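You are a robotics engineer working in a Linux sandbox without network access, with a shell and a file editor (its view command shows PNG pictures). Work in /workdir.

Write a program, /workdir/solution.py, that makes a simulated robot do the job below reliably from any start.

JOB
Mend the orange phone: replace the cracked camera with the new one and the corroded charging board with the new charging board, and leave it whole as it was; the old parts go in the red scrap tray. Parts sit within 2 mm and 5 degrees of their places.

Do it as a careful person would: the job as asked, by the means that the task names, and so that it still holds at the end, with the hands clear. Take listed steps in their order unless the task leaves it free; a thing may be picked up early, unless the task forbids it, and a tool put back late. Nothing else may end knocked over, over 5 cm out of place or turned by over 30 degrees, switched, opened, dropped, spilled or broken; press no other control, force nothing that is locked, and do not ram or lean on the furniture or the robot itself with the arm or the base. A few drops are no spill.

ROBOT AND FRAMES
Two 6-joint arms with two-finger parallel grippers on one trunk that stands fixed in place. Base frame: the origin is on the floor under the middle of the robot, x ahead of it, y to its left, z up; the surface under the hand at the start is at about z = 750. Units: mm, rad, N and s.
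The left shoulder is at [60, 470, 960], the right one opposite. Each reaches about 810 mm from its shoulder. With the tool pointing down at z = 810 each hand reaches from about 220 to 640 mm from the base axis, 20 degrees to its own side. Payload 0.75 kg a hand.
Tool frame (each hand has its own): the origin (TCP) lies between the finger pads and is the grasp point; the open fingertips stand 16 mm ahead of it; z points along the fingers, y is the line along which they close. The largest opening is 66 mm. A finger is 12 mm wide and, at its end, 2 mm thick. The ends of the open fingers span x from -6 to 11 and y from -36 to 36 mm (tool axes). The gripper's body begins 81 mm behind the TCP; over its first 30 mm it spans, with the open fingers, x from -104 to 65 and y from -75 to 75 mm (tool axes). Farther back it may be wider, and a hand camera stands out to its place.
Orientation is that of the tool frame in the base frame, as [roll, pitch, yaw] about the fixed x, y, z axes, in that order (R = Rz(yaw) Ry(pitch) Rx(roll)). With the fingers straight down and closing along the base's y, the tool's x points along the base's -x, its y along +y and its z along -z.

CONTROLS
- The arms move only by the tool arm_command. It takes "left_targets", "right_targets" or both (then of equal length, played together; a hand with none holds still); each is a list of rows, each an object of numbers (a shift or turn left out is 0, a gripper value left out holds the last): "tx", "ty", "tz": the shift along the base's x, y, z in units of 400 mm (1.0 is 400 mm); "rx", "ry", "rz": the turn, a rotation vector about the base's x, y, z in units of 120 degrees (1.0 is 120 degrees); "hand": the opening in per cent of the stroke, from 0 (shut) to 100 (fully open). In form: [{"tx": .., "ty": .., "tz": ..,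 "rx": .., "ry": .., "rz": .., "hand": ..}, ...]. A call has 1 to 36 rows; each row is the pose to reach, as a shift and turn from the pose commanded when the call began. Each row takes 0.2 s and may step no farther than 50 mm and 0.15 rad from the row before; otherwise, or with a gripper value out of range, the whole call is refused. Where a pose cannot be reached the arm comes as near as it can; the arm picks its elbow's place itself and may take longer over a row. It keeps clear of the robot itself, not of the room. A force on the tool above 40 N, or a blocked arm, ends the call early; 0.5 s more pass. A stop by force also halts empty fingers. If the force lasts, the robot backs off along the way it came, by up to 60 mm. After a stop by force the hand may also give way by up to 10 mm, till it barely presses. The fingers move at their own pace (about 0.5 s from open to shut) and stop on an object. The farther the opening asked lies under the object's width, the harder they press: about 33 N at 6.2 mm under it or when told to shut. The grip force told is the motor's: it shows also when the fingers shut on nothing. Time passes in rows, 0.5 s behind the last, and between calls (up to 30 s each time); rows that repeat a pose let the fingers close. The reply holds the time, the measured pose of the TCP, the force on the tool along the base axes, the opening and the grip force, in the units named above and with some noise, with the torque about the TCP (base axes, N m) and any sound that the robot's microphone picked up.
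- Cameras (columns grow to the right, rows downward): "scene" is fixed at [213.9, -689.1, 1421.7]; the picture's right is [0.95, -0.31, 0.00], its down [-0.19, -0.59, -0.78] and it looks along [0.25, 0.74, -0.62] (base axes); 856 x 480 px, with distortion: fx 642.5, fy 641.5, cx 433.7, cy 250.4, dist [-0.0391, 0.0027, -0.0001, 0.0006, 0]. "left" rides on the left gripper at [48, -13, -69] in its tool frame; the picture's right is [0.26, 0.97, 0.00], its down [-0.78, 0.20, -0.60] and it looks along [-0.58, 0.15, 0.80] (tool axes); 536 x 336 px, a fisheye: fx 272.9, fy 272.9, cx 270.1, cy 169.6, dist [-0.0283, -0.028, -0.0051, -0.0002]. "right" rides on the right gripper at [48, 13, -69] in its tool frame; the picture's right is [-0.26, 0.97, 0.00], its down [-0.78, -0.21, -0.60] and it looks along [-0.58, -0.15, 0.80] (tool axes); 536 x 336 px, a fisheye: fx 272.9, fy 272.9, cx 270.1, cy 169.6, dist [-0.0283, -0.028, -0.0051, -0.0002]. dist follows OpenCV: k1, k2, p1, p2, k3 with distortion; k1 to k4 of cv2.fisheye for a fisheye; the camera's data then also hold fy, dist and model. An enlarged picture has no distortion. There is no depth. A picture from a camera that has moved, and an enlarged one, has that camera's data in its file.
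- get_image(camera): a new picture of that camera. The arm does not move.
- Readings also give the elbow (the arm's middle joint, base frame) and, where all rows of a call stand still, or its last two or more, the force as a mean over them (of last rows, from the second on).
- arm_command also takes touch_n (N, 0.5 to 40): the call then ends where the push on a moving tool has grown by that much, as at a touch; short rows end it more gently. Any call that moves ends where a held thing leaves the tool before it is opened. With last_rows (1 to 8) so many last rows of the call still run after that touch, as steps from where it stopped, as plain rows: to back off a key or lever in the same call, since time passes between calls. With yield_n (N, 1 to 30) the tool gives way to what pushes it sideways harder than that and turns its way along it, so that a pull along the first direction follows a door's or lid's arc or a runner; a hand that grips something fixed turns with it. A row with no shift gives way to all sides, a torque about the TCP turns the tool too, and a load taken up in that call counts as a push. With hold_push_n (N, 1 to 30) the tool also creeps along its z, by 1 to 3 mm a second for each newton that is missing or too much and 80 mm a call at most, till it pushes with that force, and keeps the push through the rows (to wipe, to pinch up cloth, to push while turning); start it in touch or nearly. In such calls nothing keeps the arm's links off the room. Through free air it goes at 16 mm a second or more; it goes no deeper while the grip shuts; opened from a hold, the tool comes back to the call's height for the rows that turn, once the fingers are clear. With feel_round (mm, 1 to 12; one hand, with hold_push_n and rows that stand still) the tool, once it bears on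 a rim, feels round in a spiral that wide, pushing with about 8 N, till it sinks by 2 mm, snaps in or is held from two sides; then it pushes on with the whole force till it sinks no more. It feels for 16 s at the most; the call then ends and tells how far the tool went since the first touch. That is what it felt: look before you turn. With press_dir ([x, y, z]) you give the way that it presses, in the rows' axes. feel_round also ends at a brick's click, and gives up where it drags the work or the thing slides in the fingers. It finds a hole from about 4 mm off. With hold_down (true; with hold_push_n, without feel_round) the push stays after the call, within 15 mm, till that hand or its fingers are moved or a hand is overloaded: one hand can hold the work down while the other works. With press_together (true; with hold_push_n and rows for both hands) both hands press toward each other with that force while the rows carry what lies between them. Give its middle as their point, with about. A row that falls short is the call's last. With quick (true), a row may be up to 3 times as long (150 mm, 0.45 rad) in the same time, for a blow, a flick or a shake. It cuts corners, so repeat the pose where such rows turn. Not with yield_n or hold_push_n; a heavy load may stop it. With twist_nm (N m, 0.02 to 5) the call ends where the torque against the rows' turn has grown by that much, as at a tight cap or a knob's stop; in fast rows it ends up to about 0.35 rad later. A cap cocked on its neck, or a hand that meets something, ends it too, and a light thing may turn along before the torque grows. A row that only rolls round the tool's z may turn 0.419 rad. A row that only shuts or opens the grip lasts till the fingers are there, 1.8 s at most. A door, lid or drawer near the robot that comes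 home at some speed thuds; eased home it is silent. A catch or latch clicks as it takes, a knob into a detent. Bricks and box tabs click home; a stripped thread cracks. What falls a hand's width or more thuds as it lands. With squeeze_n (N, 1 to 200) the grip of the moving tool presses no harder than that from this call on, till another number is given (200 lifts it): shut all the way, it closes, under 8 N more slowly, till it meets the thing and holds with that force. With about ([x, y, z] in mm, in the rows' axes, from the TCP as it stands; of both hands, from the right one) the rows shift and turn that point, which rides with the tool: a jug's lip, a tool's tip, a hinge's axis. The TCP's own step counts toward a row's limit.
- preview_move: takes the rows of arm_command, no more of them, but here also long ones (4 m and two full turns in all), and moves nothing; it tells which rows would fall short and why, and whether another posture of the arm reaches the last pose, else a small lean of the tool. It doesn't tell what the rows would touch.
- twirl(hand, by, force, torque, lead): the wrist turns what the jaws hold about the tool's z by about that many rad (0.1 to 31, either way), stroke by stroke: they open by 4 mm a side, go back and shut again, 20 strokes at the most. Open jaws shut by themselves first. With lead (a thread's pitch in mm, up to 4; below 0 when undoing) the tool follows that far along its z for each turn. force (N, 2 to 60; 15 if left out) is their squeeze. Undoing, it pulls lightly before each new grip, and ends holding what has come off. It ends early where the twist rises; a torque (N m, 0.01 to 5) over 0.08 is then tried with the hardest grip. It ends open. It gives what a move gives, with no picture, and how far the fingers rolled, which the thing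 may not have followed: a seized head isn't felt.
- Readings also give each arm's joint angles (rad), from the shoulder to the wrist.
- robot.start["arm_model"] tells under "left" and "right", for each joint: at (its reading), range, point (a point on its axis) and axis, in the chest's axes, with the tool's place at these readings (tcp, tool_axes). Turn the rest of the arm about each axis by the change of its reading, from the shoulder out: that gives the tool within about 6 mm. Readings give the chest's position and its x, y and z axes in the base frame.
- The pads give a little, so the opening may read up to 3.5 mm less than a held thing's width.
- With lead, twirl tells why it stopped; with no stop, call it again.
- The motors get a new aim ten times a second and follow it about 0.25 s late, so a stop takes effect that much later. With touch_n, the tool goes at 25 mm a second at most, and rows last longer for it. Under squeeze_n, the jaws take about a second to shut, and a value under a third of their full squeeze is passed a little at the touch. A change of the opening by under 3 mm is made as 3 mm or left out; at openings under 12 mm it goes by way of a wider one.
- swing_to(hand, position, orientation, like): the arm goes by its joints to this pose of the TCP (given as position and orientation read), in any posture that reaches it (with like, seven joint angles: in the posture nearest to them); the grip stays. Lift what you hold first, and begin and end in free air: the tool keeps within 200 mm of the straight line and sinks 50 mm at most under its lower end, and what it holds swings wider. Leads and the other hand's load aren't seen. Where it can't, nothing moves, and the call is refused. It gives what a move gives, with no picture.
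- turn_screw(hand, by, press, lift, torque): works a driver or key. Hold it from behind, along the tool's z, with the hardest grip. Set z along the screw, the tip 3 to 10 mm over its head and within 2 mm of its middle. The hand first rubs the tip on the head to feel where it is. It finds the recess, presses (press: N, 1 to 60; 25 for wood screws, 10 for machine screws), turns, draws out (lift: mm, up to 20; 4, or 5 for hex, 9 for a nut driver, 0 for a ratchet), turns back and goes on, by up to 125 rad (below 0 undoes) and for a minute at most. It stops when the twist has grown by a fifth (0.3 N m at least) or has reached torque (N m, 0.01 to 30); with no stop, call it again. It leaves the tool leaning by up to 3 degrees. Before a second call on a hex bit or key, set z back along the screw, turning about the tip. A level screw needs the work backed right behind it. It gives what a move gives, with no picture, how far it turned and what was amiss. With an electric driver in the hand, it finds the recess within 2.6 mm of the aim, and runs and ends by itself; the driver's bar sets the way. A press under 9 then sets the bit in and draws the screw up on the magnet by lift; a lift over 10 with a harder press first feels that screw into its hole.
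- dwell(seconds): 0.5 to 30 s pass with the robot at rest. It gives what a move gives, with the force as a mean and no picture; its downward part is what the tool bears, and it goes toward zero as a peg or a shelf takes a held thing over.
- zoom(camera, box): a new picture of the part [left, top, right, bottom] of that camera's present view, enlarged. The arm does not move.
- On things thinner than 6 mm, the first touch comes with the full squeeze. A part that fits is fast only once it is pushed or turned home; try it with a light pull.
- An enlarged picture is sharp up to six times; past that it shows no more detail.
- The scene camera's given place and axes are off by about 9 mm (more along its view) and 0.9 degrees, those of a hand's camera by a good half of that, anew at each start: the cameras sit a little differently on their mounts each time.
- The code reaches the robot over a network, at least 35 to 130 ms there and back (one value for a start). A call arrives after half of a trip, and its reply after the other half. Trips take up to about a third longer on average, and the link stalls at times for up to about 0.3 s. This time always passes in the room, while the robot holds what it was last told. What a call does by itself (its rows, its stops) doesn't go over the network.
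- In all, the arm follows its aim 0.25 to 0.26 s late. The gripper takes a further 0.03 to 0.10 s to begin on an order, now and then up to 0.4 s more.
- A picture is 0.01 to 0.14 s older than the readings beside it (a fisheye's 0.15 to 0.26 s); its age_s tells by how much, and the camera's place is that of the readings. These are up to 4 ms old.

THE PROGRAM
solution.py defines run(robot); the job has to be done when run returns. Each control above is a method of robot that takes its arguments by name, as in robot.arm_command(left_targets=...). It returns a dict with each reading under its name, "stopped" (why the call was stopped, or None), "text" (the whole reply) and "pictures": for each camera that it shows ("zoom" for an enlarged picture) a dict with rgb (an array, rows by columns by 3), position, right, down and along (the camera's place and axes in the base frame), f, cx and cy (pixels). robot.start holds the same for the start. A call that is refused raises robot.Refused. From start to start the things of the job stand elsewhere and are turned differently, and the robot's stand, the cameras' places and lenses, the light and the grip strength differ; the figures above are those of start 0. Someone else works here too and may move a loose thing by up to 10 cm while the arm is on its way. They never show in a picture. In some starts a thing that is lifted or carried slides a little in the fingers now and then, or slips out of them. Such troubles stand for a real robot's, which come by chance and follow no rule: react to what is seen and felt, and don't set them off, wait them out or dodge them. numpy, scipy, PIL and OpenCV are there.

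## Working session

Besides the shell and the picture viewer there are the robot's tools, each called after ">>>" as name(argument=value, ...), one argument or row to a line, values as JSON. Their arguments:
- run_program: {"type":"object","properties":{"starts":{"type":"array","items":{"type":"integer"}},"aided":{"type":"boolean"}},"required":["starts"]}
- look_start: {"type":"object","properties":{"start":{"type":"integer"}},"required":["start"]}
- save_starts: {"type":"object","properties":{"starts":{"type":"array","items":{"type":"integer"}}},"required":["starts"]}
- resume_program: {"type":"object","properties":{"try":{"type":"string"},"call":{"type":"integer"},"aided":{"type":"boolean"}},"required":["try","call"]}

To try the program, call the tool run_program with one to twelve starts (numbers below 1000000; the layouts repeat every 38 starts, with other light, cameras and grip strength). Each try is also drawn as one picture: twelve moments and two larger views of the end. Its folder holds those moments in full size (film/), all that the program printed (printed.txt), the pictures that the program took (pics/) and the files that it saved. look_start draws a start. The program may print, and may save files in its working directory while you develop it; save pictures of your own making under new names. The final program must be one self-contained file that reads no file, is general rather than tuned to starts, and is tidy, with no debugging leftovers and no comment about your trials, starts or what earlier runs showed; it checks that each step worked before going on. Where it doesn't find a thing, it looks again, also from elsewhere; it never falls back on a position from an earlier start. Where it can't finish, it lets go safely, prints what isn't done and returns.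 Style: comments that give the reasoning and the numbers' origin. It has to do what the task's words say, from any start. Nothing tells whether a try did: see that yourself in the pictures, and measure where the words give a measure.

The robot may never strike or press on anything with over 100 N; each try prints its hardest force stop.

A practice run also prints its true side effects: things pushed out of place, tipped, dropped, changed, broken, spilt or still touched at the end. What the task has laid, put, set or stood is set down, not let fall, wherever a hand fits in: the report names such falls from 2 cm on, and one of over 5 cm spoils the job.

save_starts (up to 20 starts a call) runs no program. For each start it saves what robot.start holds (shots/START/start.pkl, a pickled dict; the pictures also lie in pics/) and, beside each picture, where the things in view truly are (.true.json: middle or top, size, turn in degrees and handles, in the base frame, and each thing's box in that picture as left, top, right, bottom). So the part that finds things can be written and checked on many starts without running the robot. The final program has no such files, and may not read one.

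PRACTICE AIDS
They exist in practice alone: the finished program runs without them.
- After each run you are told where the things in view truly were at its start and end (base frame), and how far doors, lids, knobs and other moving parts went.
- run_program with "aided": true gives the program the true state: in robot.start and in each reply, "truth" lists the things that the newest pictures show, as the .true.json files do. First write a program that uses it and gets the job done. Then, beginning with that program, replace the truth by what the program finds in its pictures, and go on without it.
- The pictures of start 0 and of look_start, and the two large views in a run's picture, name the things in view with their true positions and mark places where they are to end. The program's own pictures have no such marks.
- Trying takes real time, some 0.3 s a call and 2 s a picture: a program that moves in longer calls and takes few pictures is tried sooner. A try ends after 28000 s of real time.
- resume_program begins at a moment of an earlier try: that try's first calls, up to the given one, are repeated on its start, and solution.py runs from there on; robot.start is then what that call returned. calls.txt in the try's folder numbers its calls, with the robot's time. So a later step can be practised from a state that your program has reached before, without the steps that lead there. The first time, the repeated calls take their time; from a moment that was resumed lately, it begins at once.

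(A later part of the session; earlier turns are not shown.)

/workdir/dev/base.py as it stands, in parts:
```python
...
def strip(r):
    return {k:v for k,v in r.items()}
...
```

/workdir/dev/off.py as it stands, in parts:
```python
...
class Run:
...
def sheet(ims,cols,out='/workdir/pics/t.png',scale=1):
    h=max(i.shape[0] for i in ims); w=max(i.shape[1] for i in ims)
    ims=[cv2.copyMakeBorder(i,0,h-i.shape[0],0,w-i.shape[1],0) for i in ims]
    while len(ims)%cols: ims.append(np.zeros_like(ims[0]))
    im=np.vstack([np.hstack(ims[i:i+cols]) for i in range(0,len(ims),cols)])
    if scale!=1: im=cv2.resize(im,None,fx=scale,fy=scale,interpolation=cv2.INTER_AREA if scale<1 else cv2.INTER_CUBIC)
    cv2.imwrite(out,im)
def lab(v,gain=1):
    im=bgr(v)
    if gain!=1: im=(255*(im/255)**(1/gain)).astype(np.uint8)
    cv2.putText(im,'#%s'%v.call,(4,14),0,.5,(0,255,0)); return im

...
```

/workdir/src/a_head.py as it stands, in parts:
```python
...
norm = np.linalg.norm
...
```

```bash
cd /workdir; for d in runs/0{09,10,11,12,13,14,15,16,17,18,19,20,21}_*; do [ -f $d/out.txt ] && grep -H -i -E "MISHAP" $d/out.txt | grep -v -E "on purpose|out of the arm" | sed 's#runs/##; s#/out.txt##' | cut -c1-150; done | grep -i -E "lost|slip|left the|leaves|held" | head -40; echo; grep -h -E "TEXT" runs/019_*/out.txt | sed 's/^\[[0-9]*\] *//' | sed 's/[0-9.]\+/N/g' | sort | uniq -c | sort -rn | head -20
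```

```text
017_start12:[311] MISHAP stopped in row 7 (left hand): the held thing left the tool; the commanded pose is now the measured one
019_start3:[752] MISHAP stopped in row 17 (right hand): the held thing left the tool; the commanded pose is now the measured one
019_start5:[322] MISHAP stopped in row 4 (right hand): the held thing left the tool; the commanded pose is now the measured one
019_start6:[434] MISHAP stopped in row 20 (right hand): the held thing left the tool; the commanded pose is now the measured one
019_start8:[398] MISHAP stopped in row 7 (right hand): the held thing left the tool; the commanded pose is now the measured one
021_start12:[308] MISHAP stopped in row 15 (right hand): the held thing left the tool; the commanded pose is now the measured one
021_start16:[299] MISHAP stopped in row 12 (right hand): the held thing left the tool; the commanded pose is now the measured one
021_start3:[405] MISHAP stopped in row 7 (right hand): the held thing left the tool; the commanded pose is now the measured one
021_start3:[472] MISHAP stopped in row 15 (left hand): the held thing left the tool; the commanded pose is now the measured one

     72 TEXT ['heard: pop']
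     68 TEXT ['heard: snap']
      4 TEXT ['stopped in row N (right hand): the held thing left the tool; the commanded pose is now the measured one']
```

```bash
cd /workdir; for p in 017_start12:311 019_start3:752 019_start5:322 019_start6:434 019_start8:398 021_start12:308 021_start16:299 021_start3:405 021_start3:472; do d=${p%:*}; c=${p#*:}; echo "== $p"; awk -F'[][]' -v a=$((c-22)) -v b=$((c+25)) '$2>=a && $2<=b' runs/$d/out.txt | grep -E "PLAN|TRUTH|MISHAP|inspected" | cut -c1-170 | head -6; done; for d in runs/019_*; do echo $d $(grep -c PLAN $d/out.txt) $(tail -1 $d/out.txt); done
```

```text
== 017_start12:311
[311] MISHAP stopped in row 7 (left hand): the held thing left the tool; the commanded pose is now the measured one
[321] inspected corroded charging board [ 61.34 140.81   4.05] yaw -44.8 tilt 0.2 |true [ 62. 141.   4.] -45 0 0.92
[321] PLAN in the phone right grip [-48.   0.] 0 lean 0 new charging board [-21.85  -0.    32.8 ] yaw 0.0 tilt 0.0 off [ 0. -0.  0.]  1.2
== 019_start3:752
[734] PLAN in the phone right grip [-5.  0.] 0 lean 0 battery [-5.   0.  33.5] yaw -0.0 tilt 0.0 off [-0.  0.  0.]  0.5
[752] MISHAP stopped in row 17 (right hand): the held thing left the tool; the commanded pose is now the measured one
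[762] inspected battery [-14.9   -9.8   46.83] yaw 1.6 tilt 6.3 |true [-31. -24.  34.] 1 6 0.46
[773] inspected battery [-31.69 -24.2   37.76] yaw 0.8 tilt 6.7 |true [-31. -24.  34.] 1 6 0.90
[773] PLAN in the phone right grip [-5.  0.] 0 lean 6 battery [-5.   0.  33.5] yaw -0.0 tilt 0.0 off [-0.  0.  0.]  0.4
== 019_start5:322
[309] PLAN in the scrap tray right grip [-48.   0.] 0 lean 6 corroded charging board [113.55  97.33   3.98] yaw 60.0 tilt 0.0  3.7
[322] MISHAP stopped in row 4 (right hand): the held thing left the tool; the commanded pose is now the measured one
[332] inspected corroded charging board [-22.13   0.03  32.96] yaw -0.0 tilt 0.1 off [-0.28  0.03  0.16] |true [-22.   0.  33.] 0 0 0.93
[332] PLAN in the scrap tray right grip [-48.   0.] 0 lean 6 corroded charging board [113.55  97.33   3.98] yaw 60.0 tilt 0.0  3.7
== 019_start6:434
[414] inspected phone back [   6.3  -161.23   -0.68] yaw 2.3 tilt 0.6 |true [   6. -162.    0.] 2 0 1.00
[414] PLAN in the phone right grip [0. 0.] 0 lean 0 phone back [ 0.   0.  33.1] yaw 0.0 tilt 0.0 off [0. 0. 0.]  0.1
[434] MISHAP stopped in row 20 (right hand): the held thing left the tool; the commanded pose is now the measured one
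[444] inspected phone back [ 1.62 -7.87 42.99] yaw 1.5 tilt 4.2 off [ 1.62 -7.87  9.89] |true [  1. -12.  31.] 2 7 0.35
[453] inspected phone back [75.74 99.05 20.43] yaw 141.3 tilt 1.6 |true [  1. -12.  31.] 2 7 0.39
[459] inspected phone back [  1.02 -11.85  34.43] yaw 1.7 tilt 7.3 off [  1.02 -11.85   1.33] |true [  1. -12.  31.] 2 7 0.86
== 019_start8:398
[380] PLAN in the phone right grip [46.  0.] 0 lean 0 mainboard cover [46.   0.  33.1] yaw 0.0 tilt 0.0 off [-0.  0. -0.]  1.5
[398] MISHAP stopped in row 7 (right hand): the held thing left the tool; the commanded pose is now the measured one
[410] inspected mainboard cover [  27.71 -156.38    3.53] yaw 75.3 tilt 8.4 |true [  28. -157.    0.] 76 8 0.93
[410] PLAN in the phone right grip [46.  0.] 0 lean 0 mainboard cover [46.   0.  33.1] yaw 0.0 tilt 0.0 off [-0.  0. -0.]  1.5
== 021_start12:308
[308] MISHAP stopped in row 15 (right hand): the held thing left the tool; the commanded pose is now the measured one
[318] inspected corroded charging board [-111.62   58.81    5.06] yaw 0.0 tilt 11.3 |true [-112.   59.    0.] 0 12 0.91
[318] PLAN in the scrap tray left grip [-48.   0.] 0 lean 24 corroded charging board [ 75.1  146.06   3.98] yaw -30.0 tilt 0.0  9.2
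== 021_start16:299
[281] PLAN down on the way right grip [-48.   0.] 0 lean 0 corroded charging board [-89.99  75.01  -0.  ] yaw -0.0 tilt 0.0  8.4
[299] MISHAP stopped in row 12 (right hand): the held thing left the tool; the commanded pose is now the measured one
[309] inspected corroded charging board [-66.73  42.38  16.34] yaw -2.8 tilt 24.8 |true [-68.  43.   0.] -3 25 0.91
[309] PLAN in the scrap tray left grip [-48.   0.] 0 lean 0 corroded charging board [ 55.1  159.74   4.01] yaw -0.0 tilt 0.0  7.0
== 021_start3:405
[384] PLAN down on the way right grip [-48.   0.] 0 lean 0 corroded charging board [-89.99  75.01  -0.  ] yaw 0.0 tilt 0.0  15.7
[405] MISHAP stopped in row 7 (right hand): the held thing left the tool; the commanded pose is now the measured one
[415] inspected corroded charging board [-29.89  10.18  34.58] yaw -0.2 tilt 1.5 off [-8.04 10.18  1.78] |true [-30.  10.  34.] 0 1 0.74
[415] PLAN down on the way right grip [-48.   0.] 0 lean 0 corroded charging board [-89.99  75.01  -0.  ] yaw 0.0 tilt 0.0  15.6
== 021_start3:472
[472] MISHAP stopped in row 15 (left hand): the held thing left the tool; the commanded pose is now the measured one
[482] inspected corroded charging board [11.29 86.62 -1.42] yaw -33.2 tilt 12.1 |true [12. 95.  0.] -27 15 0.47
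runs/019_start0 14 [568] real time 1220
runs/019_start1 12 [469] real time 1015
runs/019_start10 14 [632] real time 1278
runs/019_start13 8 [325] real time 734
runs/019_start14 13 [577] real time 1207
runs/019_start2 13 [549] real time 1157
runs/019_start3 20 [878] real time 1661
runs/019_start5 13 [585] real time 1303
runs/019_start6 14 [505] real time 1099
runs/019_start7 12 [483] real time 1065
runs/019_start8 15 [575] real time 1165
runs/019_start9 13 [567] real time 1162
```

```bash
cd /workdir; cat > dev/an2.py <<'EOF'
import re,glob,sys,collections
import numpy as np
rows=collections.defaultdict(list)
for f in sorted(glob.glob('runs/019_*/out.txt')+glob.glob('runs/021_*/out.txt')+glob.glob('runs/02[2-9]_*/out.txt')):
    for l in open(f):
        m=re.match(r'\[(\d+)\] inspected (.*?) \[(.*?)\] yaw (\S+) tilt (\S+).*\|true \[(.*?)\] (\S+) (\S+) (\S+)$',l.strip())
        if not m: continue
        p=np.array(m[3].split(),float); t=np.array(m[6].split(),float)
        dy=(float(m[4])-float(m[7])+180)%360-180
        if 'camera' in m[2]: dy=(dy+45)%90-45
        if 'tray' in m[2]: dy=(dy+90)%180-90
        ok=np.linalg.norm((p-t)[:2])<3.5 and abs(dy)<5 and abs(float(m[5])-float(m[8]))<7
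        rows[m[2]].append((ok,float(m[9]),f.split('/')[1],m[1]))
for k,v in rows.items():
    print(k); print('  right',sorted(s for ok,s,*_ in v if ok)); print('  wrong',sorted(s for ok,s,*_ in v if not ok))
    print('   ',[(s,a,b) for ok,s,a,b in v if not ok and s>0.6], [(s,a,b) for ok,s,a,b in v if ok and s<0.7])
EOF
python3 dev/an2.py
```

```text
phone back
  right [0.84, 0.86, 0.88, 0.88, 0.89, 1.0]
  wrong [0.32, 0.33, 0.33, 0.35, 0.35, 0.39, 0.4, 0.92, 0.92, 0.92, 0.92, 0.92, 0.93, 0.94, 0.94, 0.94, 0.94, 0.94, 0.94, 0.94, 0.94, 0.95, 0.95, 0.96, 0.96, 0.97, 0.97, 0.97, 0.97, 0.98, 0.99]
    [(0.97, '019_start0', '19'), (0.99, '019_start1', '19'), (0.94, '019_start10', '19'), (0.94, '019_start13', '19'), (0.97, '019_start14', '19'), (0.97, '019_start2', '19'), (0.92, '019_start3', '19'), (0.98, '019_start5', '19'), (0.96, '019_start6', '19'), (0.92, '019_start7', '19'), (0.94, '019_start8', '19'), (0.94, '019_start9', '19'), (0.97, '021_start0', '19'), (0.94, '021_start11', '19'), (0.96, '021_start12', '19'), (0.92, '021_start13', '19'), (0.95, '021_start15', '19'), (0.95, '021_start16', '19'), (0.92, '021_start17', '19'), (0.93, '021_start18', '19'), (0.94, '021_start19', '19'), (0.92, '021_start3', '19'), (0.94, '021_start4', '19'), (0.94, '021_start9', '19')] []
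new camera
  right [0.84, 0.85, 0.86, 0.86, 0.86, 0.86, 0.86, 0.86, 0.88, 0.89, 0.89, 0.89, 0.9, 0.9, 0.9, 0.91, 0.92, 0.92, 0.92, 0.92, 0.93, 0.93, 0.93, 0.94, 0.94, 0.94, 0.94, 0.94, 0.96, 0.97, 0.97, 0.98]
  wrong [0.27, 0.28, 0.29, 0.31, 0.34, 0.37, 0.42, 0.42, 0.63, 0.71, 0.86]
    [(0.63, '021_start15', '310'), (0.71, '021_start15', '362'), (0.86, '021_start19', '327')] []
new charging board
  right [0.86, 0.87, 0.88, 0.88, 0.89, 0.9, 0.92, 0.92, 0.92, 0.92, 0.93, 0.93, 0.93, 0.93, 0.93, 0.94, 0.94, 0.94, 0.94, 0.95, 0.95, 0.95, 0.96, 0.96, 0.96, 0.97, 1.0]
  wrong []
    [] []
scrap tray
  right []
  wrong [0.77, 0.83, 0.91, 0.91, 0.91, 0.92, 0.92, 0.93, 0.94, 0.94, 0.94, 0.95, 0.96, 0.96, 0.97, 0.97, 0.98, 0.98, 0.99, 0.99, 0.99, 0.99, 0.99, 1.0, 1.0, 1.0, 1.0, 1.0, 1.0, 1.0, 1.0]
    [(0.94, '019_start0', '51'), (0.77, '019_start0', '318'), (0.99, '019_start0', '327'), (0.92, '019_start1', '51'), (0.98, '019_start10', '51'), (0.99, '019_start10', '371'), (0.91, '019_start13', '51'), (0.91, '019_start14', '51'), (0.97, '019_start2', '51'), (1.0, '019_start3', '54'), (0.92, '019_start5', '54'), (1.0, '019_start5', '60'), (0.99, '019_start5', '98'), (1.0, '019_start5', '104'), (1.0, '019_start5', '116'), (0.95, '019_start6', '51'), (0.83, '019_start7', '51'), (0.98, '019_start8', '51'), (0.96, '019_start9', '51'), (0.96, '021_start0', '51'), (0.94, '021_start11', '51'), (1.0, '021_start12', '51'), (1.0, '021_start13', '51'), (0.97, '021_start15', '51'), (0.99, '021_start16', '51'), (0.93, '021_start17', '51'), (0.91, '021_start18', '51'), (0.94, '021_start19', '51'), (1.0, '021_start3', '51'), (0.99, '021_start4', '51'), (1.0, '021_start9', '51')] []
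cracked camera
  right [0.82, 0.84, 0.86, 0.9, 0.92, 0.92, 0.93, 0.93, 0.94, 0.94, 0.97, 0.97, 0.98]
  wrong [0.26, 0.28, 0.3, 0.46, 0.46, 0.68]
    [(0.68, '021_start11', '271')] []
corroded charging board
  right [0.74, 0.77, 0.9, 0.91, 0.91, 0.92, 0.93, 0.93, 0.93]
  wrong [0.47, 0.47]
    [] []
battery
  right [0.9, 0.96]
  wrong [0.46]
    [] []
mainboard cover
  right [0.81, 0.85, 0.87, 0.92, 0.93, 0.93, 0.94, 0.94, 0.97, 0.98]
  wrong []
    [] []
speaker housing
  right [0.81, 0.82, 0.86]
  wrong []
    [] []
```

```bash
cd /workdir; for p in 021_start11:215:300 021_start19:271:340 021_start18:175:215; do IFS=: read d a b <<< "$p"; echo "== $p"; awk -F'[][]' -v a=$a -v b=$b '$2>=a && $2<=b' runs/$d/out.txt | grep -E "PLAN|TRUTH|MISHAP|inspected|DROP|STOPPED" | cut -c1-170 | head -14; done; cat > dev/t.py <<'EOF'
from off import *
ims=[]
for name,a,b in (('021_start11',216,232),('021_start19',272,290),('021_start18',176,192)):
    R=Run(name); V=[R.views[n] for n in sorted(R.views) if a<=n<=b]
    ims+=[lab(V[1]),lab(V[3])]
print(ims[0].shape)
sheet(ims,2)
EOF
cd dev; python3 t.py
```

```text
== 021_start11:215:300
[215] DROP cracked camera [46.89 27.37 46.28]
[217] MISHAP dropped on purpose
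[227] inspected cracked camera [47.42 27.25 46.66] yaw -0.1 tilt 6.6 |true [22. 36.  8.] 162 180 0.28
[238] inspected cracked camera [ 49.47 -88.2    3.79] yaw 131.2 tilt 6.5 |true [22. 36.  8.] 162 180 0.30
[246] inspected cracked camera [ 48.02 -87.65   6.21] yaw -99.1 tilt 3.4 |true [22. 36.  8.] 162 180 0.26
[255] inspected cracked camera [ 32.98 -22.02  31.13] yaw 179.4 tilt 1.6 |true [22. 36.  8.] 162 180 0.46
[261] inspected cracked camera [ 33.07 -21.99  31.07] yaw 179.4 tilt 1.3 |true [22. 36.  8.] 162 180 0.46
[271] inspected cracked camera [50.54 16.88 29.81] yaw 90.3 tilt 3.3 off [-0.46 -0.12 -2.89] |true [22. 36.  8.] 162 180 0.68
[271] STOPPED there is no way to get hold of the cracked camera and put it down on the way
== 021_start19:271:340
[271] DROP new camera [37.61 35.58 42.86]
[273] MISHAP dropped on purpose
[283] inspected new camera [39.8  33.15 39.3 ] yaw 0.2 tilt 1.5 |true [38. 35.  8.] 180 180 0.28
[294] inspected new camera [23.76 79.13 19.39] yaw 118.2 tilt 5.9 |true [38. 35.  8.] 180 180 0.34
[302] inspected new camera [23.26 80.33 16.53] yaw -148.1 tilt 5.7 |true [38. 35.  8.] 180 180 0.31
[316] inspected new camera [23.12 75.49 23.57] yaw -61.3 tilt 4.5 |true [38. 35.  8.] 180 180 0.29
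[327] inspected new camera [29.52 90.5   3.62] yaw 30.8 tilt 1.8 |true [38. 35.  8.] 180 180 0.86
[327] STOPPED there is no way to get hold of the new camera and put it down on the way
== 021_start18:175:215
[175] DROP cracked camera [46.31 41.34 44.92]
[177] MISHAP dropped on purpose
[187] inspected cracked camera [46.76 41.7   7.61] yaw 7.4 tilt 1.2 |true [47. 42.  8.] 7 0 0.92
[187] STOPPED there is no way to get hold of the cracked camera and put it down on the way
(536, 536, 3)
```

View /workdir/pics/t.png

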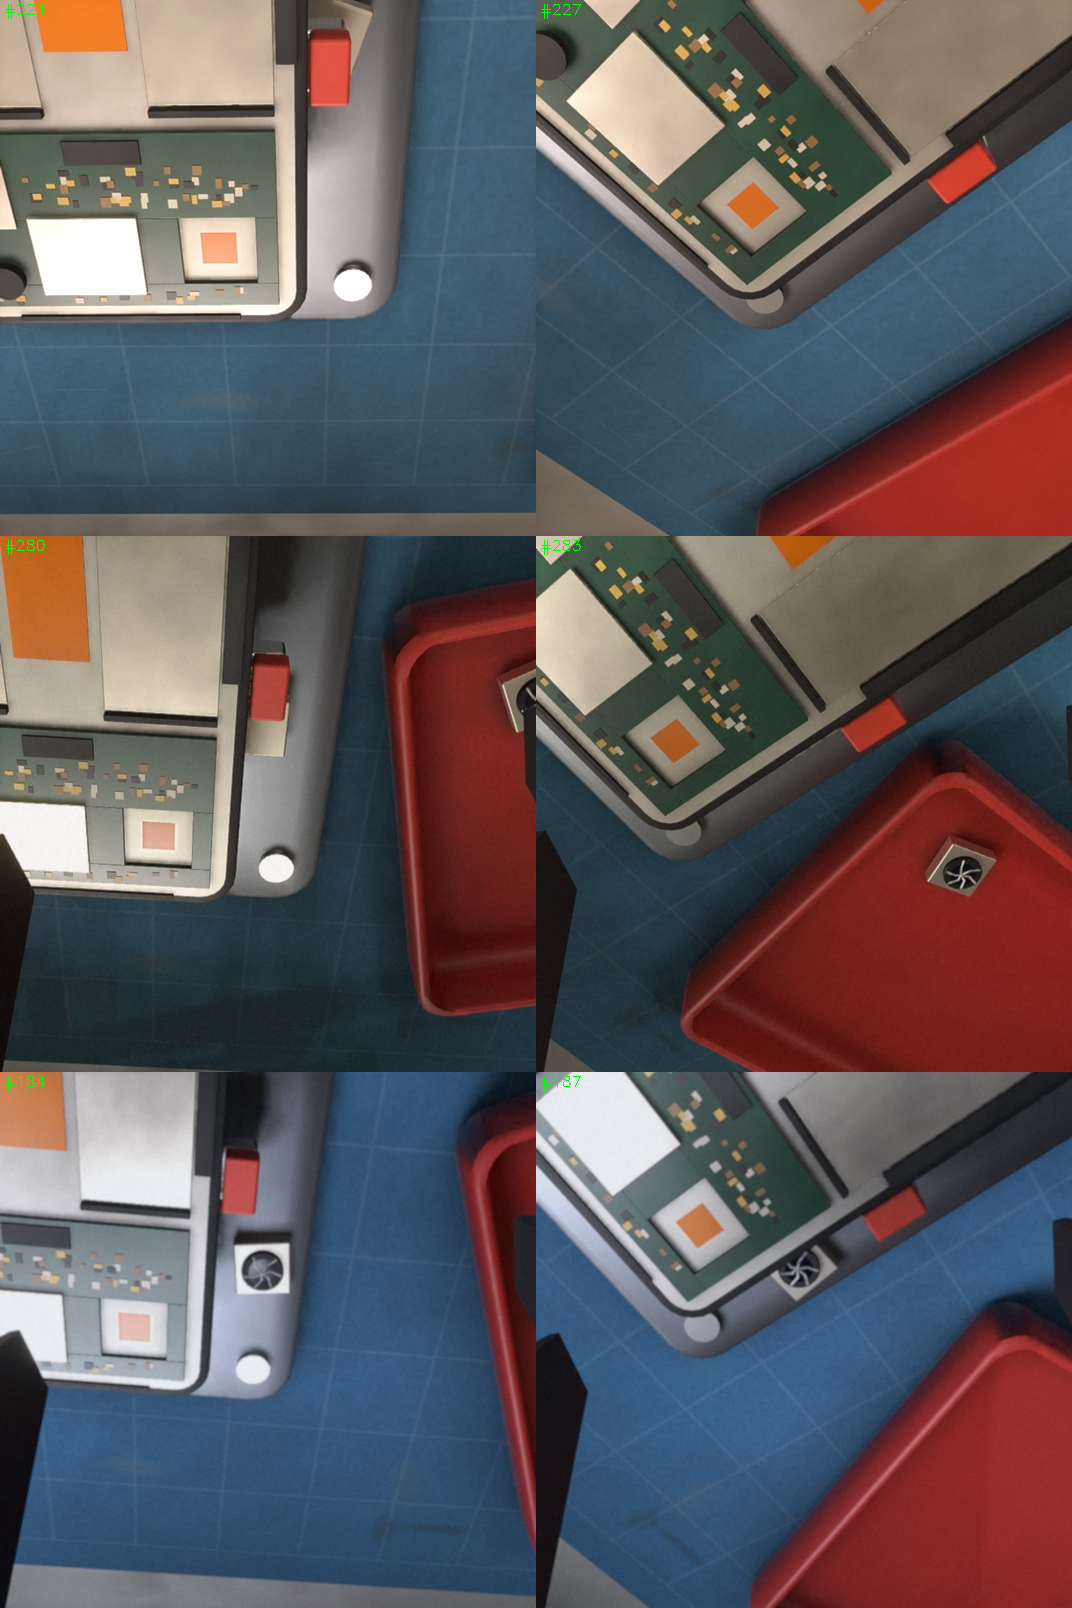

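```bash
cd /workdir; for d in runs/021_*; do grep -H -E "DROP|STOPPED" $d/out.txt | sed 's#runs/021_##; s#/out.txt##' | cut -c1-140; done
```

```text
start0:[72] DROP phone back [ -2.31 -76.13  35.15]
start0:[428] DROP mainboard cover [23.56 -5.27 46.59]
start0:[578] DROP phone back [ -1.03 -72.73  41.19]
start0:[599] STOPPED there is no way to get hold of the phone back and put it down on the way
start11:[126] DROP speaker housing [-59.79 -34.64  46.92]
start11:[215] DROP cracked camera [46.89 27.37 46.28]
start11:[271] STOPPED there is no way to get hold of the cracked camera and put it down on the way
start12:[148] DROP mainboard cover [-20.44  12.59  44.94]
start12:[350] DROP corroded charging board [ 64.69 140.25  29.61]
start12:[359] STOPPED there is no way to get hold of the corroded charging board and put it down on the way
start13:[181] DROP cracked camera [40.66 92.71 35.24]
start13:[246] DROP new camera [14.69 60.98 33.8 ]
start13:[282] DROP new camera [18.22 52.97 38.74]
start13:[447] DROP new charging board [-75.72  85.95  30.16]
start13:[516] DROP mainboard cover [-117.88   31.6    23.78]
start15:[125] DROP speaker housing [-49.58 -33.57  45.51]
start15:[187] DROP mainboard cover [46.64 -0.06 48.24]
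start15:[298] DROP new camera [42.13 27.62 42.12]
start15:[362] STOPPED there is no way to get hold of the new camera and put it down on the way
start16:[96] DROP battery [-95.38 -93.74  29.29]
start16:[151] DROP mainboard cover [14.27 -2.92 44.61]
start16:[238] DROP new camera [44.77 26.   43.21]
start16:[337] DROP corroded charging board [ 38.42 144.45  30.28]
start16:[413] STOPPED the new charging board could not be put in the phone
start17:[179] DROP cracked camera [ 22.14 100.83  31.81]
start17:[208] DROP new camera [ 1.29 81.93 31.87]
start18:[175] DROP cracked camera [46.31 41.34 44.92]
start18:[187] STOPPED there is no way to get hold of the cracked camera and put it down on the way
start19:[67] DROP phone back [-0.22  0.25 46.47]
start19:[176] DROP mainboard cover [45.65 -7.58 45.81]
start19:[271] DROP new camera [37.61 35.58 42.86]
start19:[327] STOPPED there is no way to get hold of the new camera and put it down on the way
start3:[134] DROP speaker housing [-99.49 -21.39  30.21]
start3:[165] DROP mainboard cover [-44.29 -13.58  45.67]
start3:[193] DROP mainboard cover [-87.07 -20.91  45.08]
start3:[482] STOPPED there is no way to get hold of the corroded charging board and put it down on the way
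start4:[73] DROP phone back [  1.03 -58.16  46.62]
start4:[115] STOPPED there is no way to get hold of the phone back and put it aside
start9:[146] DROP mainboard cover [ 45.82 -16.11  46.93]
start9:[232] DROP new camera [-27.38 118.14  27.05]
start9:[380] DROP new charging board [-33.01  19.54  43.18]
```

```bash
cd /workdir; awk -F'[][]' -v a=355 -v b=420 '$2>=a && $2<=b' runs/021_start16/out.txt | cut -c1-200 | head -60
```

```text
[356] located left [472.58  57.08  49.04] [ 0.05 -0.1  -0.09] [-0.05  0.12 -0.09] 0.86
[356] see corroded charging board [ 38.12 144.61  12.86] yaw -0.2 tilt 12.9 |true [ 38. 145.   4.] 0 13 0.89
[359]       settle 2 [-0.48  0.39 -1.22] [ 0.22  0.21 -0.02]
[360]    down [ 0.39 -0.16  1.19] [-0.06 -0.08  0.12]
[361]       settle 1 [ 0.11 -0.15  0.71] [ 0.06  0.08 -0.13]
[362] gripped 18.9 [-0.72  0.69  0.69]
[364] located left [469.29  58.35  37.42] [ 0.28  0.22 -0.02] [-0.08 -0.06  0.03] 0.93
[364] load corroded charging board [ 38.61 145.58  19.84] yaw -0.4 tilt 0.1 |true [ 38. 146.  20.] 0 0 0.89 [ -0.17  -0.04   0.5   -0.23 -12.98  -0.22]
[368] located left [468.66  59.12  49.42] [ 0.17 -0.31  0.13] [ 0.01  0.06 -0.02] 0.86
[368] load corroded charging board [ 37.66 146.42  31.97] yaw -0.3 tilt 0.2 |true [ 38. 147.  32.] 0 0 0.86 [-0.27 -0.    0.14 -0.02 -0.15 -0.04]
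[371] located left [520.44  68.2   46.28] [-0.97  0.59 -0.17] [-0.28 -0.17  0.03] 0.89
[371] load corroded charging board [ 83.34 140.24  28.89] yaw -44.9 tilt 0.4 |true [ 84. 141.  29.] -45 0 0.88 [ 0.11  0.02 -0.12  0.15 -0.05 -0.  ]
[371] see scrap tray [ 69.36 145.13  -0.04] yaw 90.0 tilt 0.1 |true [ 70. 145.   0.] 0 0 0.89
[373]       settle 1 [ 0.29 -0.25  0.61] [-0.    0.01 -0.02]
[374] laid 0.055242107555130815
[378] located left [521.04  68.26  40.78] [-0.19 -0.22  0.01] [0.01 0.03 0.01] 0.91
[378] see corroded charging board [ 84.73 139.72   3.9 ] yaw -44.7 tilt 0.0 |true [ 85. 140.   4.] -45 0 0.89
[378] ==== STEP 5 new charging board in the phone real 842
[378] PLAN in the phone right grip [-48.   0.] 0 lean 6 new charging board [-21.85   0.    32.8 ] yaw 0.0 tilt 0.0 off [-0.  0.  0.]  1.8
[378] MISHAP a place is out of the arm's reach
[381] PLAN in the phone right grip [-48.   0.] 0 lean 6 new charging board [-21.85   0.    32.8 ] yaw 0.0 tilt 0.0 off [-0.  0.  0.]  1.8
[381] MISHAP a place is out of the arm's reach
[384] PLAN in the phone right grip [-48.   0.] 0 lean 6 new charging board [-21.85   0.    32.8 ] yaw 0.0 tilt 0.0 off [-0.  0.  0.]  1.8
[384] MISHAP a place is out of the arm's reach
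[387] PLAN in the phone right grip [-48.   0.] 0 lean 6 new charging board [-21.85   0.    32.8 ] yaw 0.0 tilt 0.0 off [-0.  0.  0.]  1.8
[387] MISHAP a place is out of the arm's reach
[390] PLAN in the phone right grip [-48.   0.] 0 lean 6 new charging board [-21.85   0.    32.8 ] yaw 0.0 tilt 0.0 off [-0.  0.  0.]  1.8
[390] MISHAP a place is out of the arm's reach
[393] PLAN in the phone right grip [-48.   0.] 0 lean 6 new charging board [-21.85   0.    32.8 ] yaw 0.0 tilt 0.0 off [-0.  0.  0.]  1.8
[393] MISHAP a place is out of the arm's reach
[396] PLAN in the phone right grip [-48.   0.] 0 lean 6 new charging board [-21.85   0.    32.8 ] yaw 0.0 tilt 0.0 off [-0.  0.  0.]  1.8
[396] MISHAP a place is out of the arm's reach
[399] PLAN in the phone right grip [-48.   0.] 0 lean 6 new charging board [-21.85   0.    32.8 ] yaw 0.0 tilt 0.0 off [-0.  0.  0.]  1.8
[399] MISHAP a place is out of the arm's reach
[402] PLAN in the phone right grip [-48.   0.] 0 lean 6 new charging board [-21.85   0.    32.8 ] yaw 0.0 tilt 0.0 off [-0.  0.  0.]  1.8
[402] MISHAP a place is out of the arm's reach
[405] PLAN in the phone right grip [-48.   0.] 0 lean 6 new charging board [-21.85   0.    32.8 ] yaw 0.0 tilt 0.0 off [-0.  0.  0.]  1.8
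[405] MISHAP a place is out of the arm's reach
[406] MISHAP a place is out of the arm's reach
[407] MISHAP a place is out of the arm's reach
[408] MISHAP a place is out of the arm's reach
[409] MISHAP a place is out of the arm's reach
[410] MISHAP a place is out of the arm's reach
[413] PLAN in the phone right grip [-48.   0.] 0 lean 6 new charging board [-21.85   0.    32.8 ] yaw 0.0 tilt 0.0 off [-0.  0.  0.]  1.8
[413] MISHAP a place is out of the arm's reach
[413] STOPPED the new charging board could not be put in the phone
[413] real time 873
```

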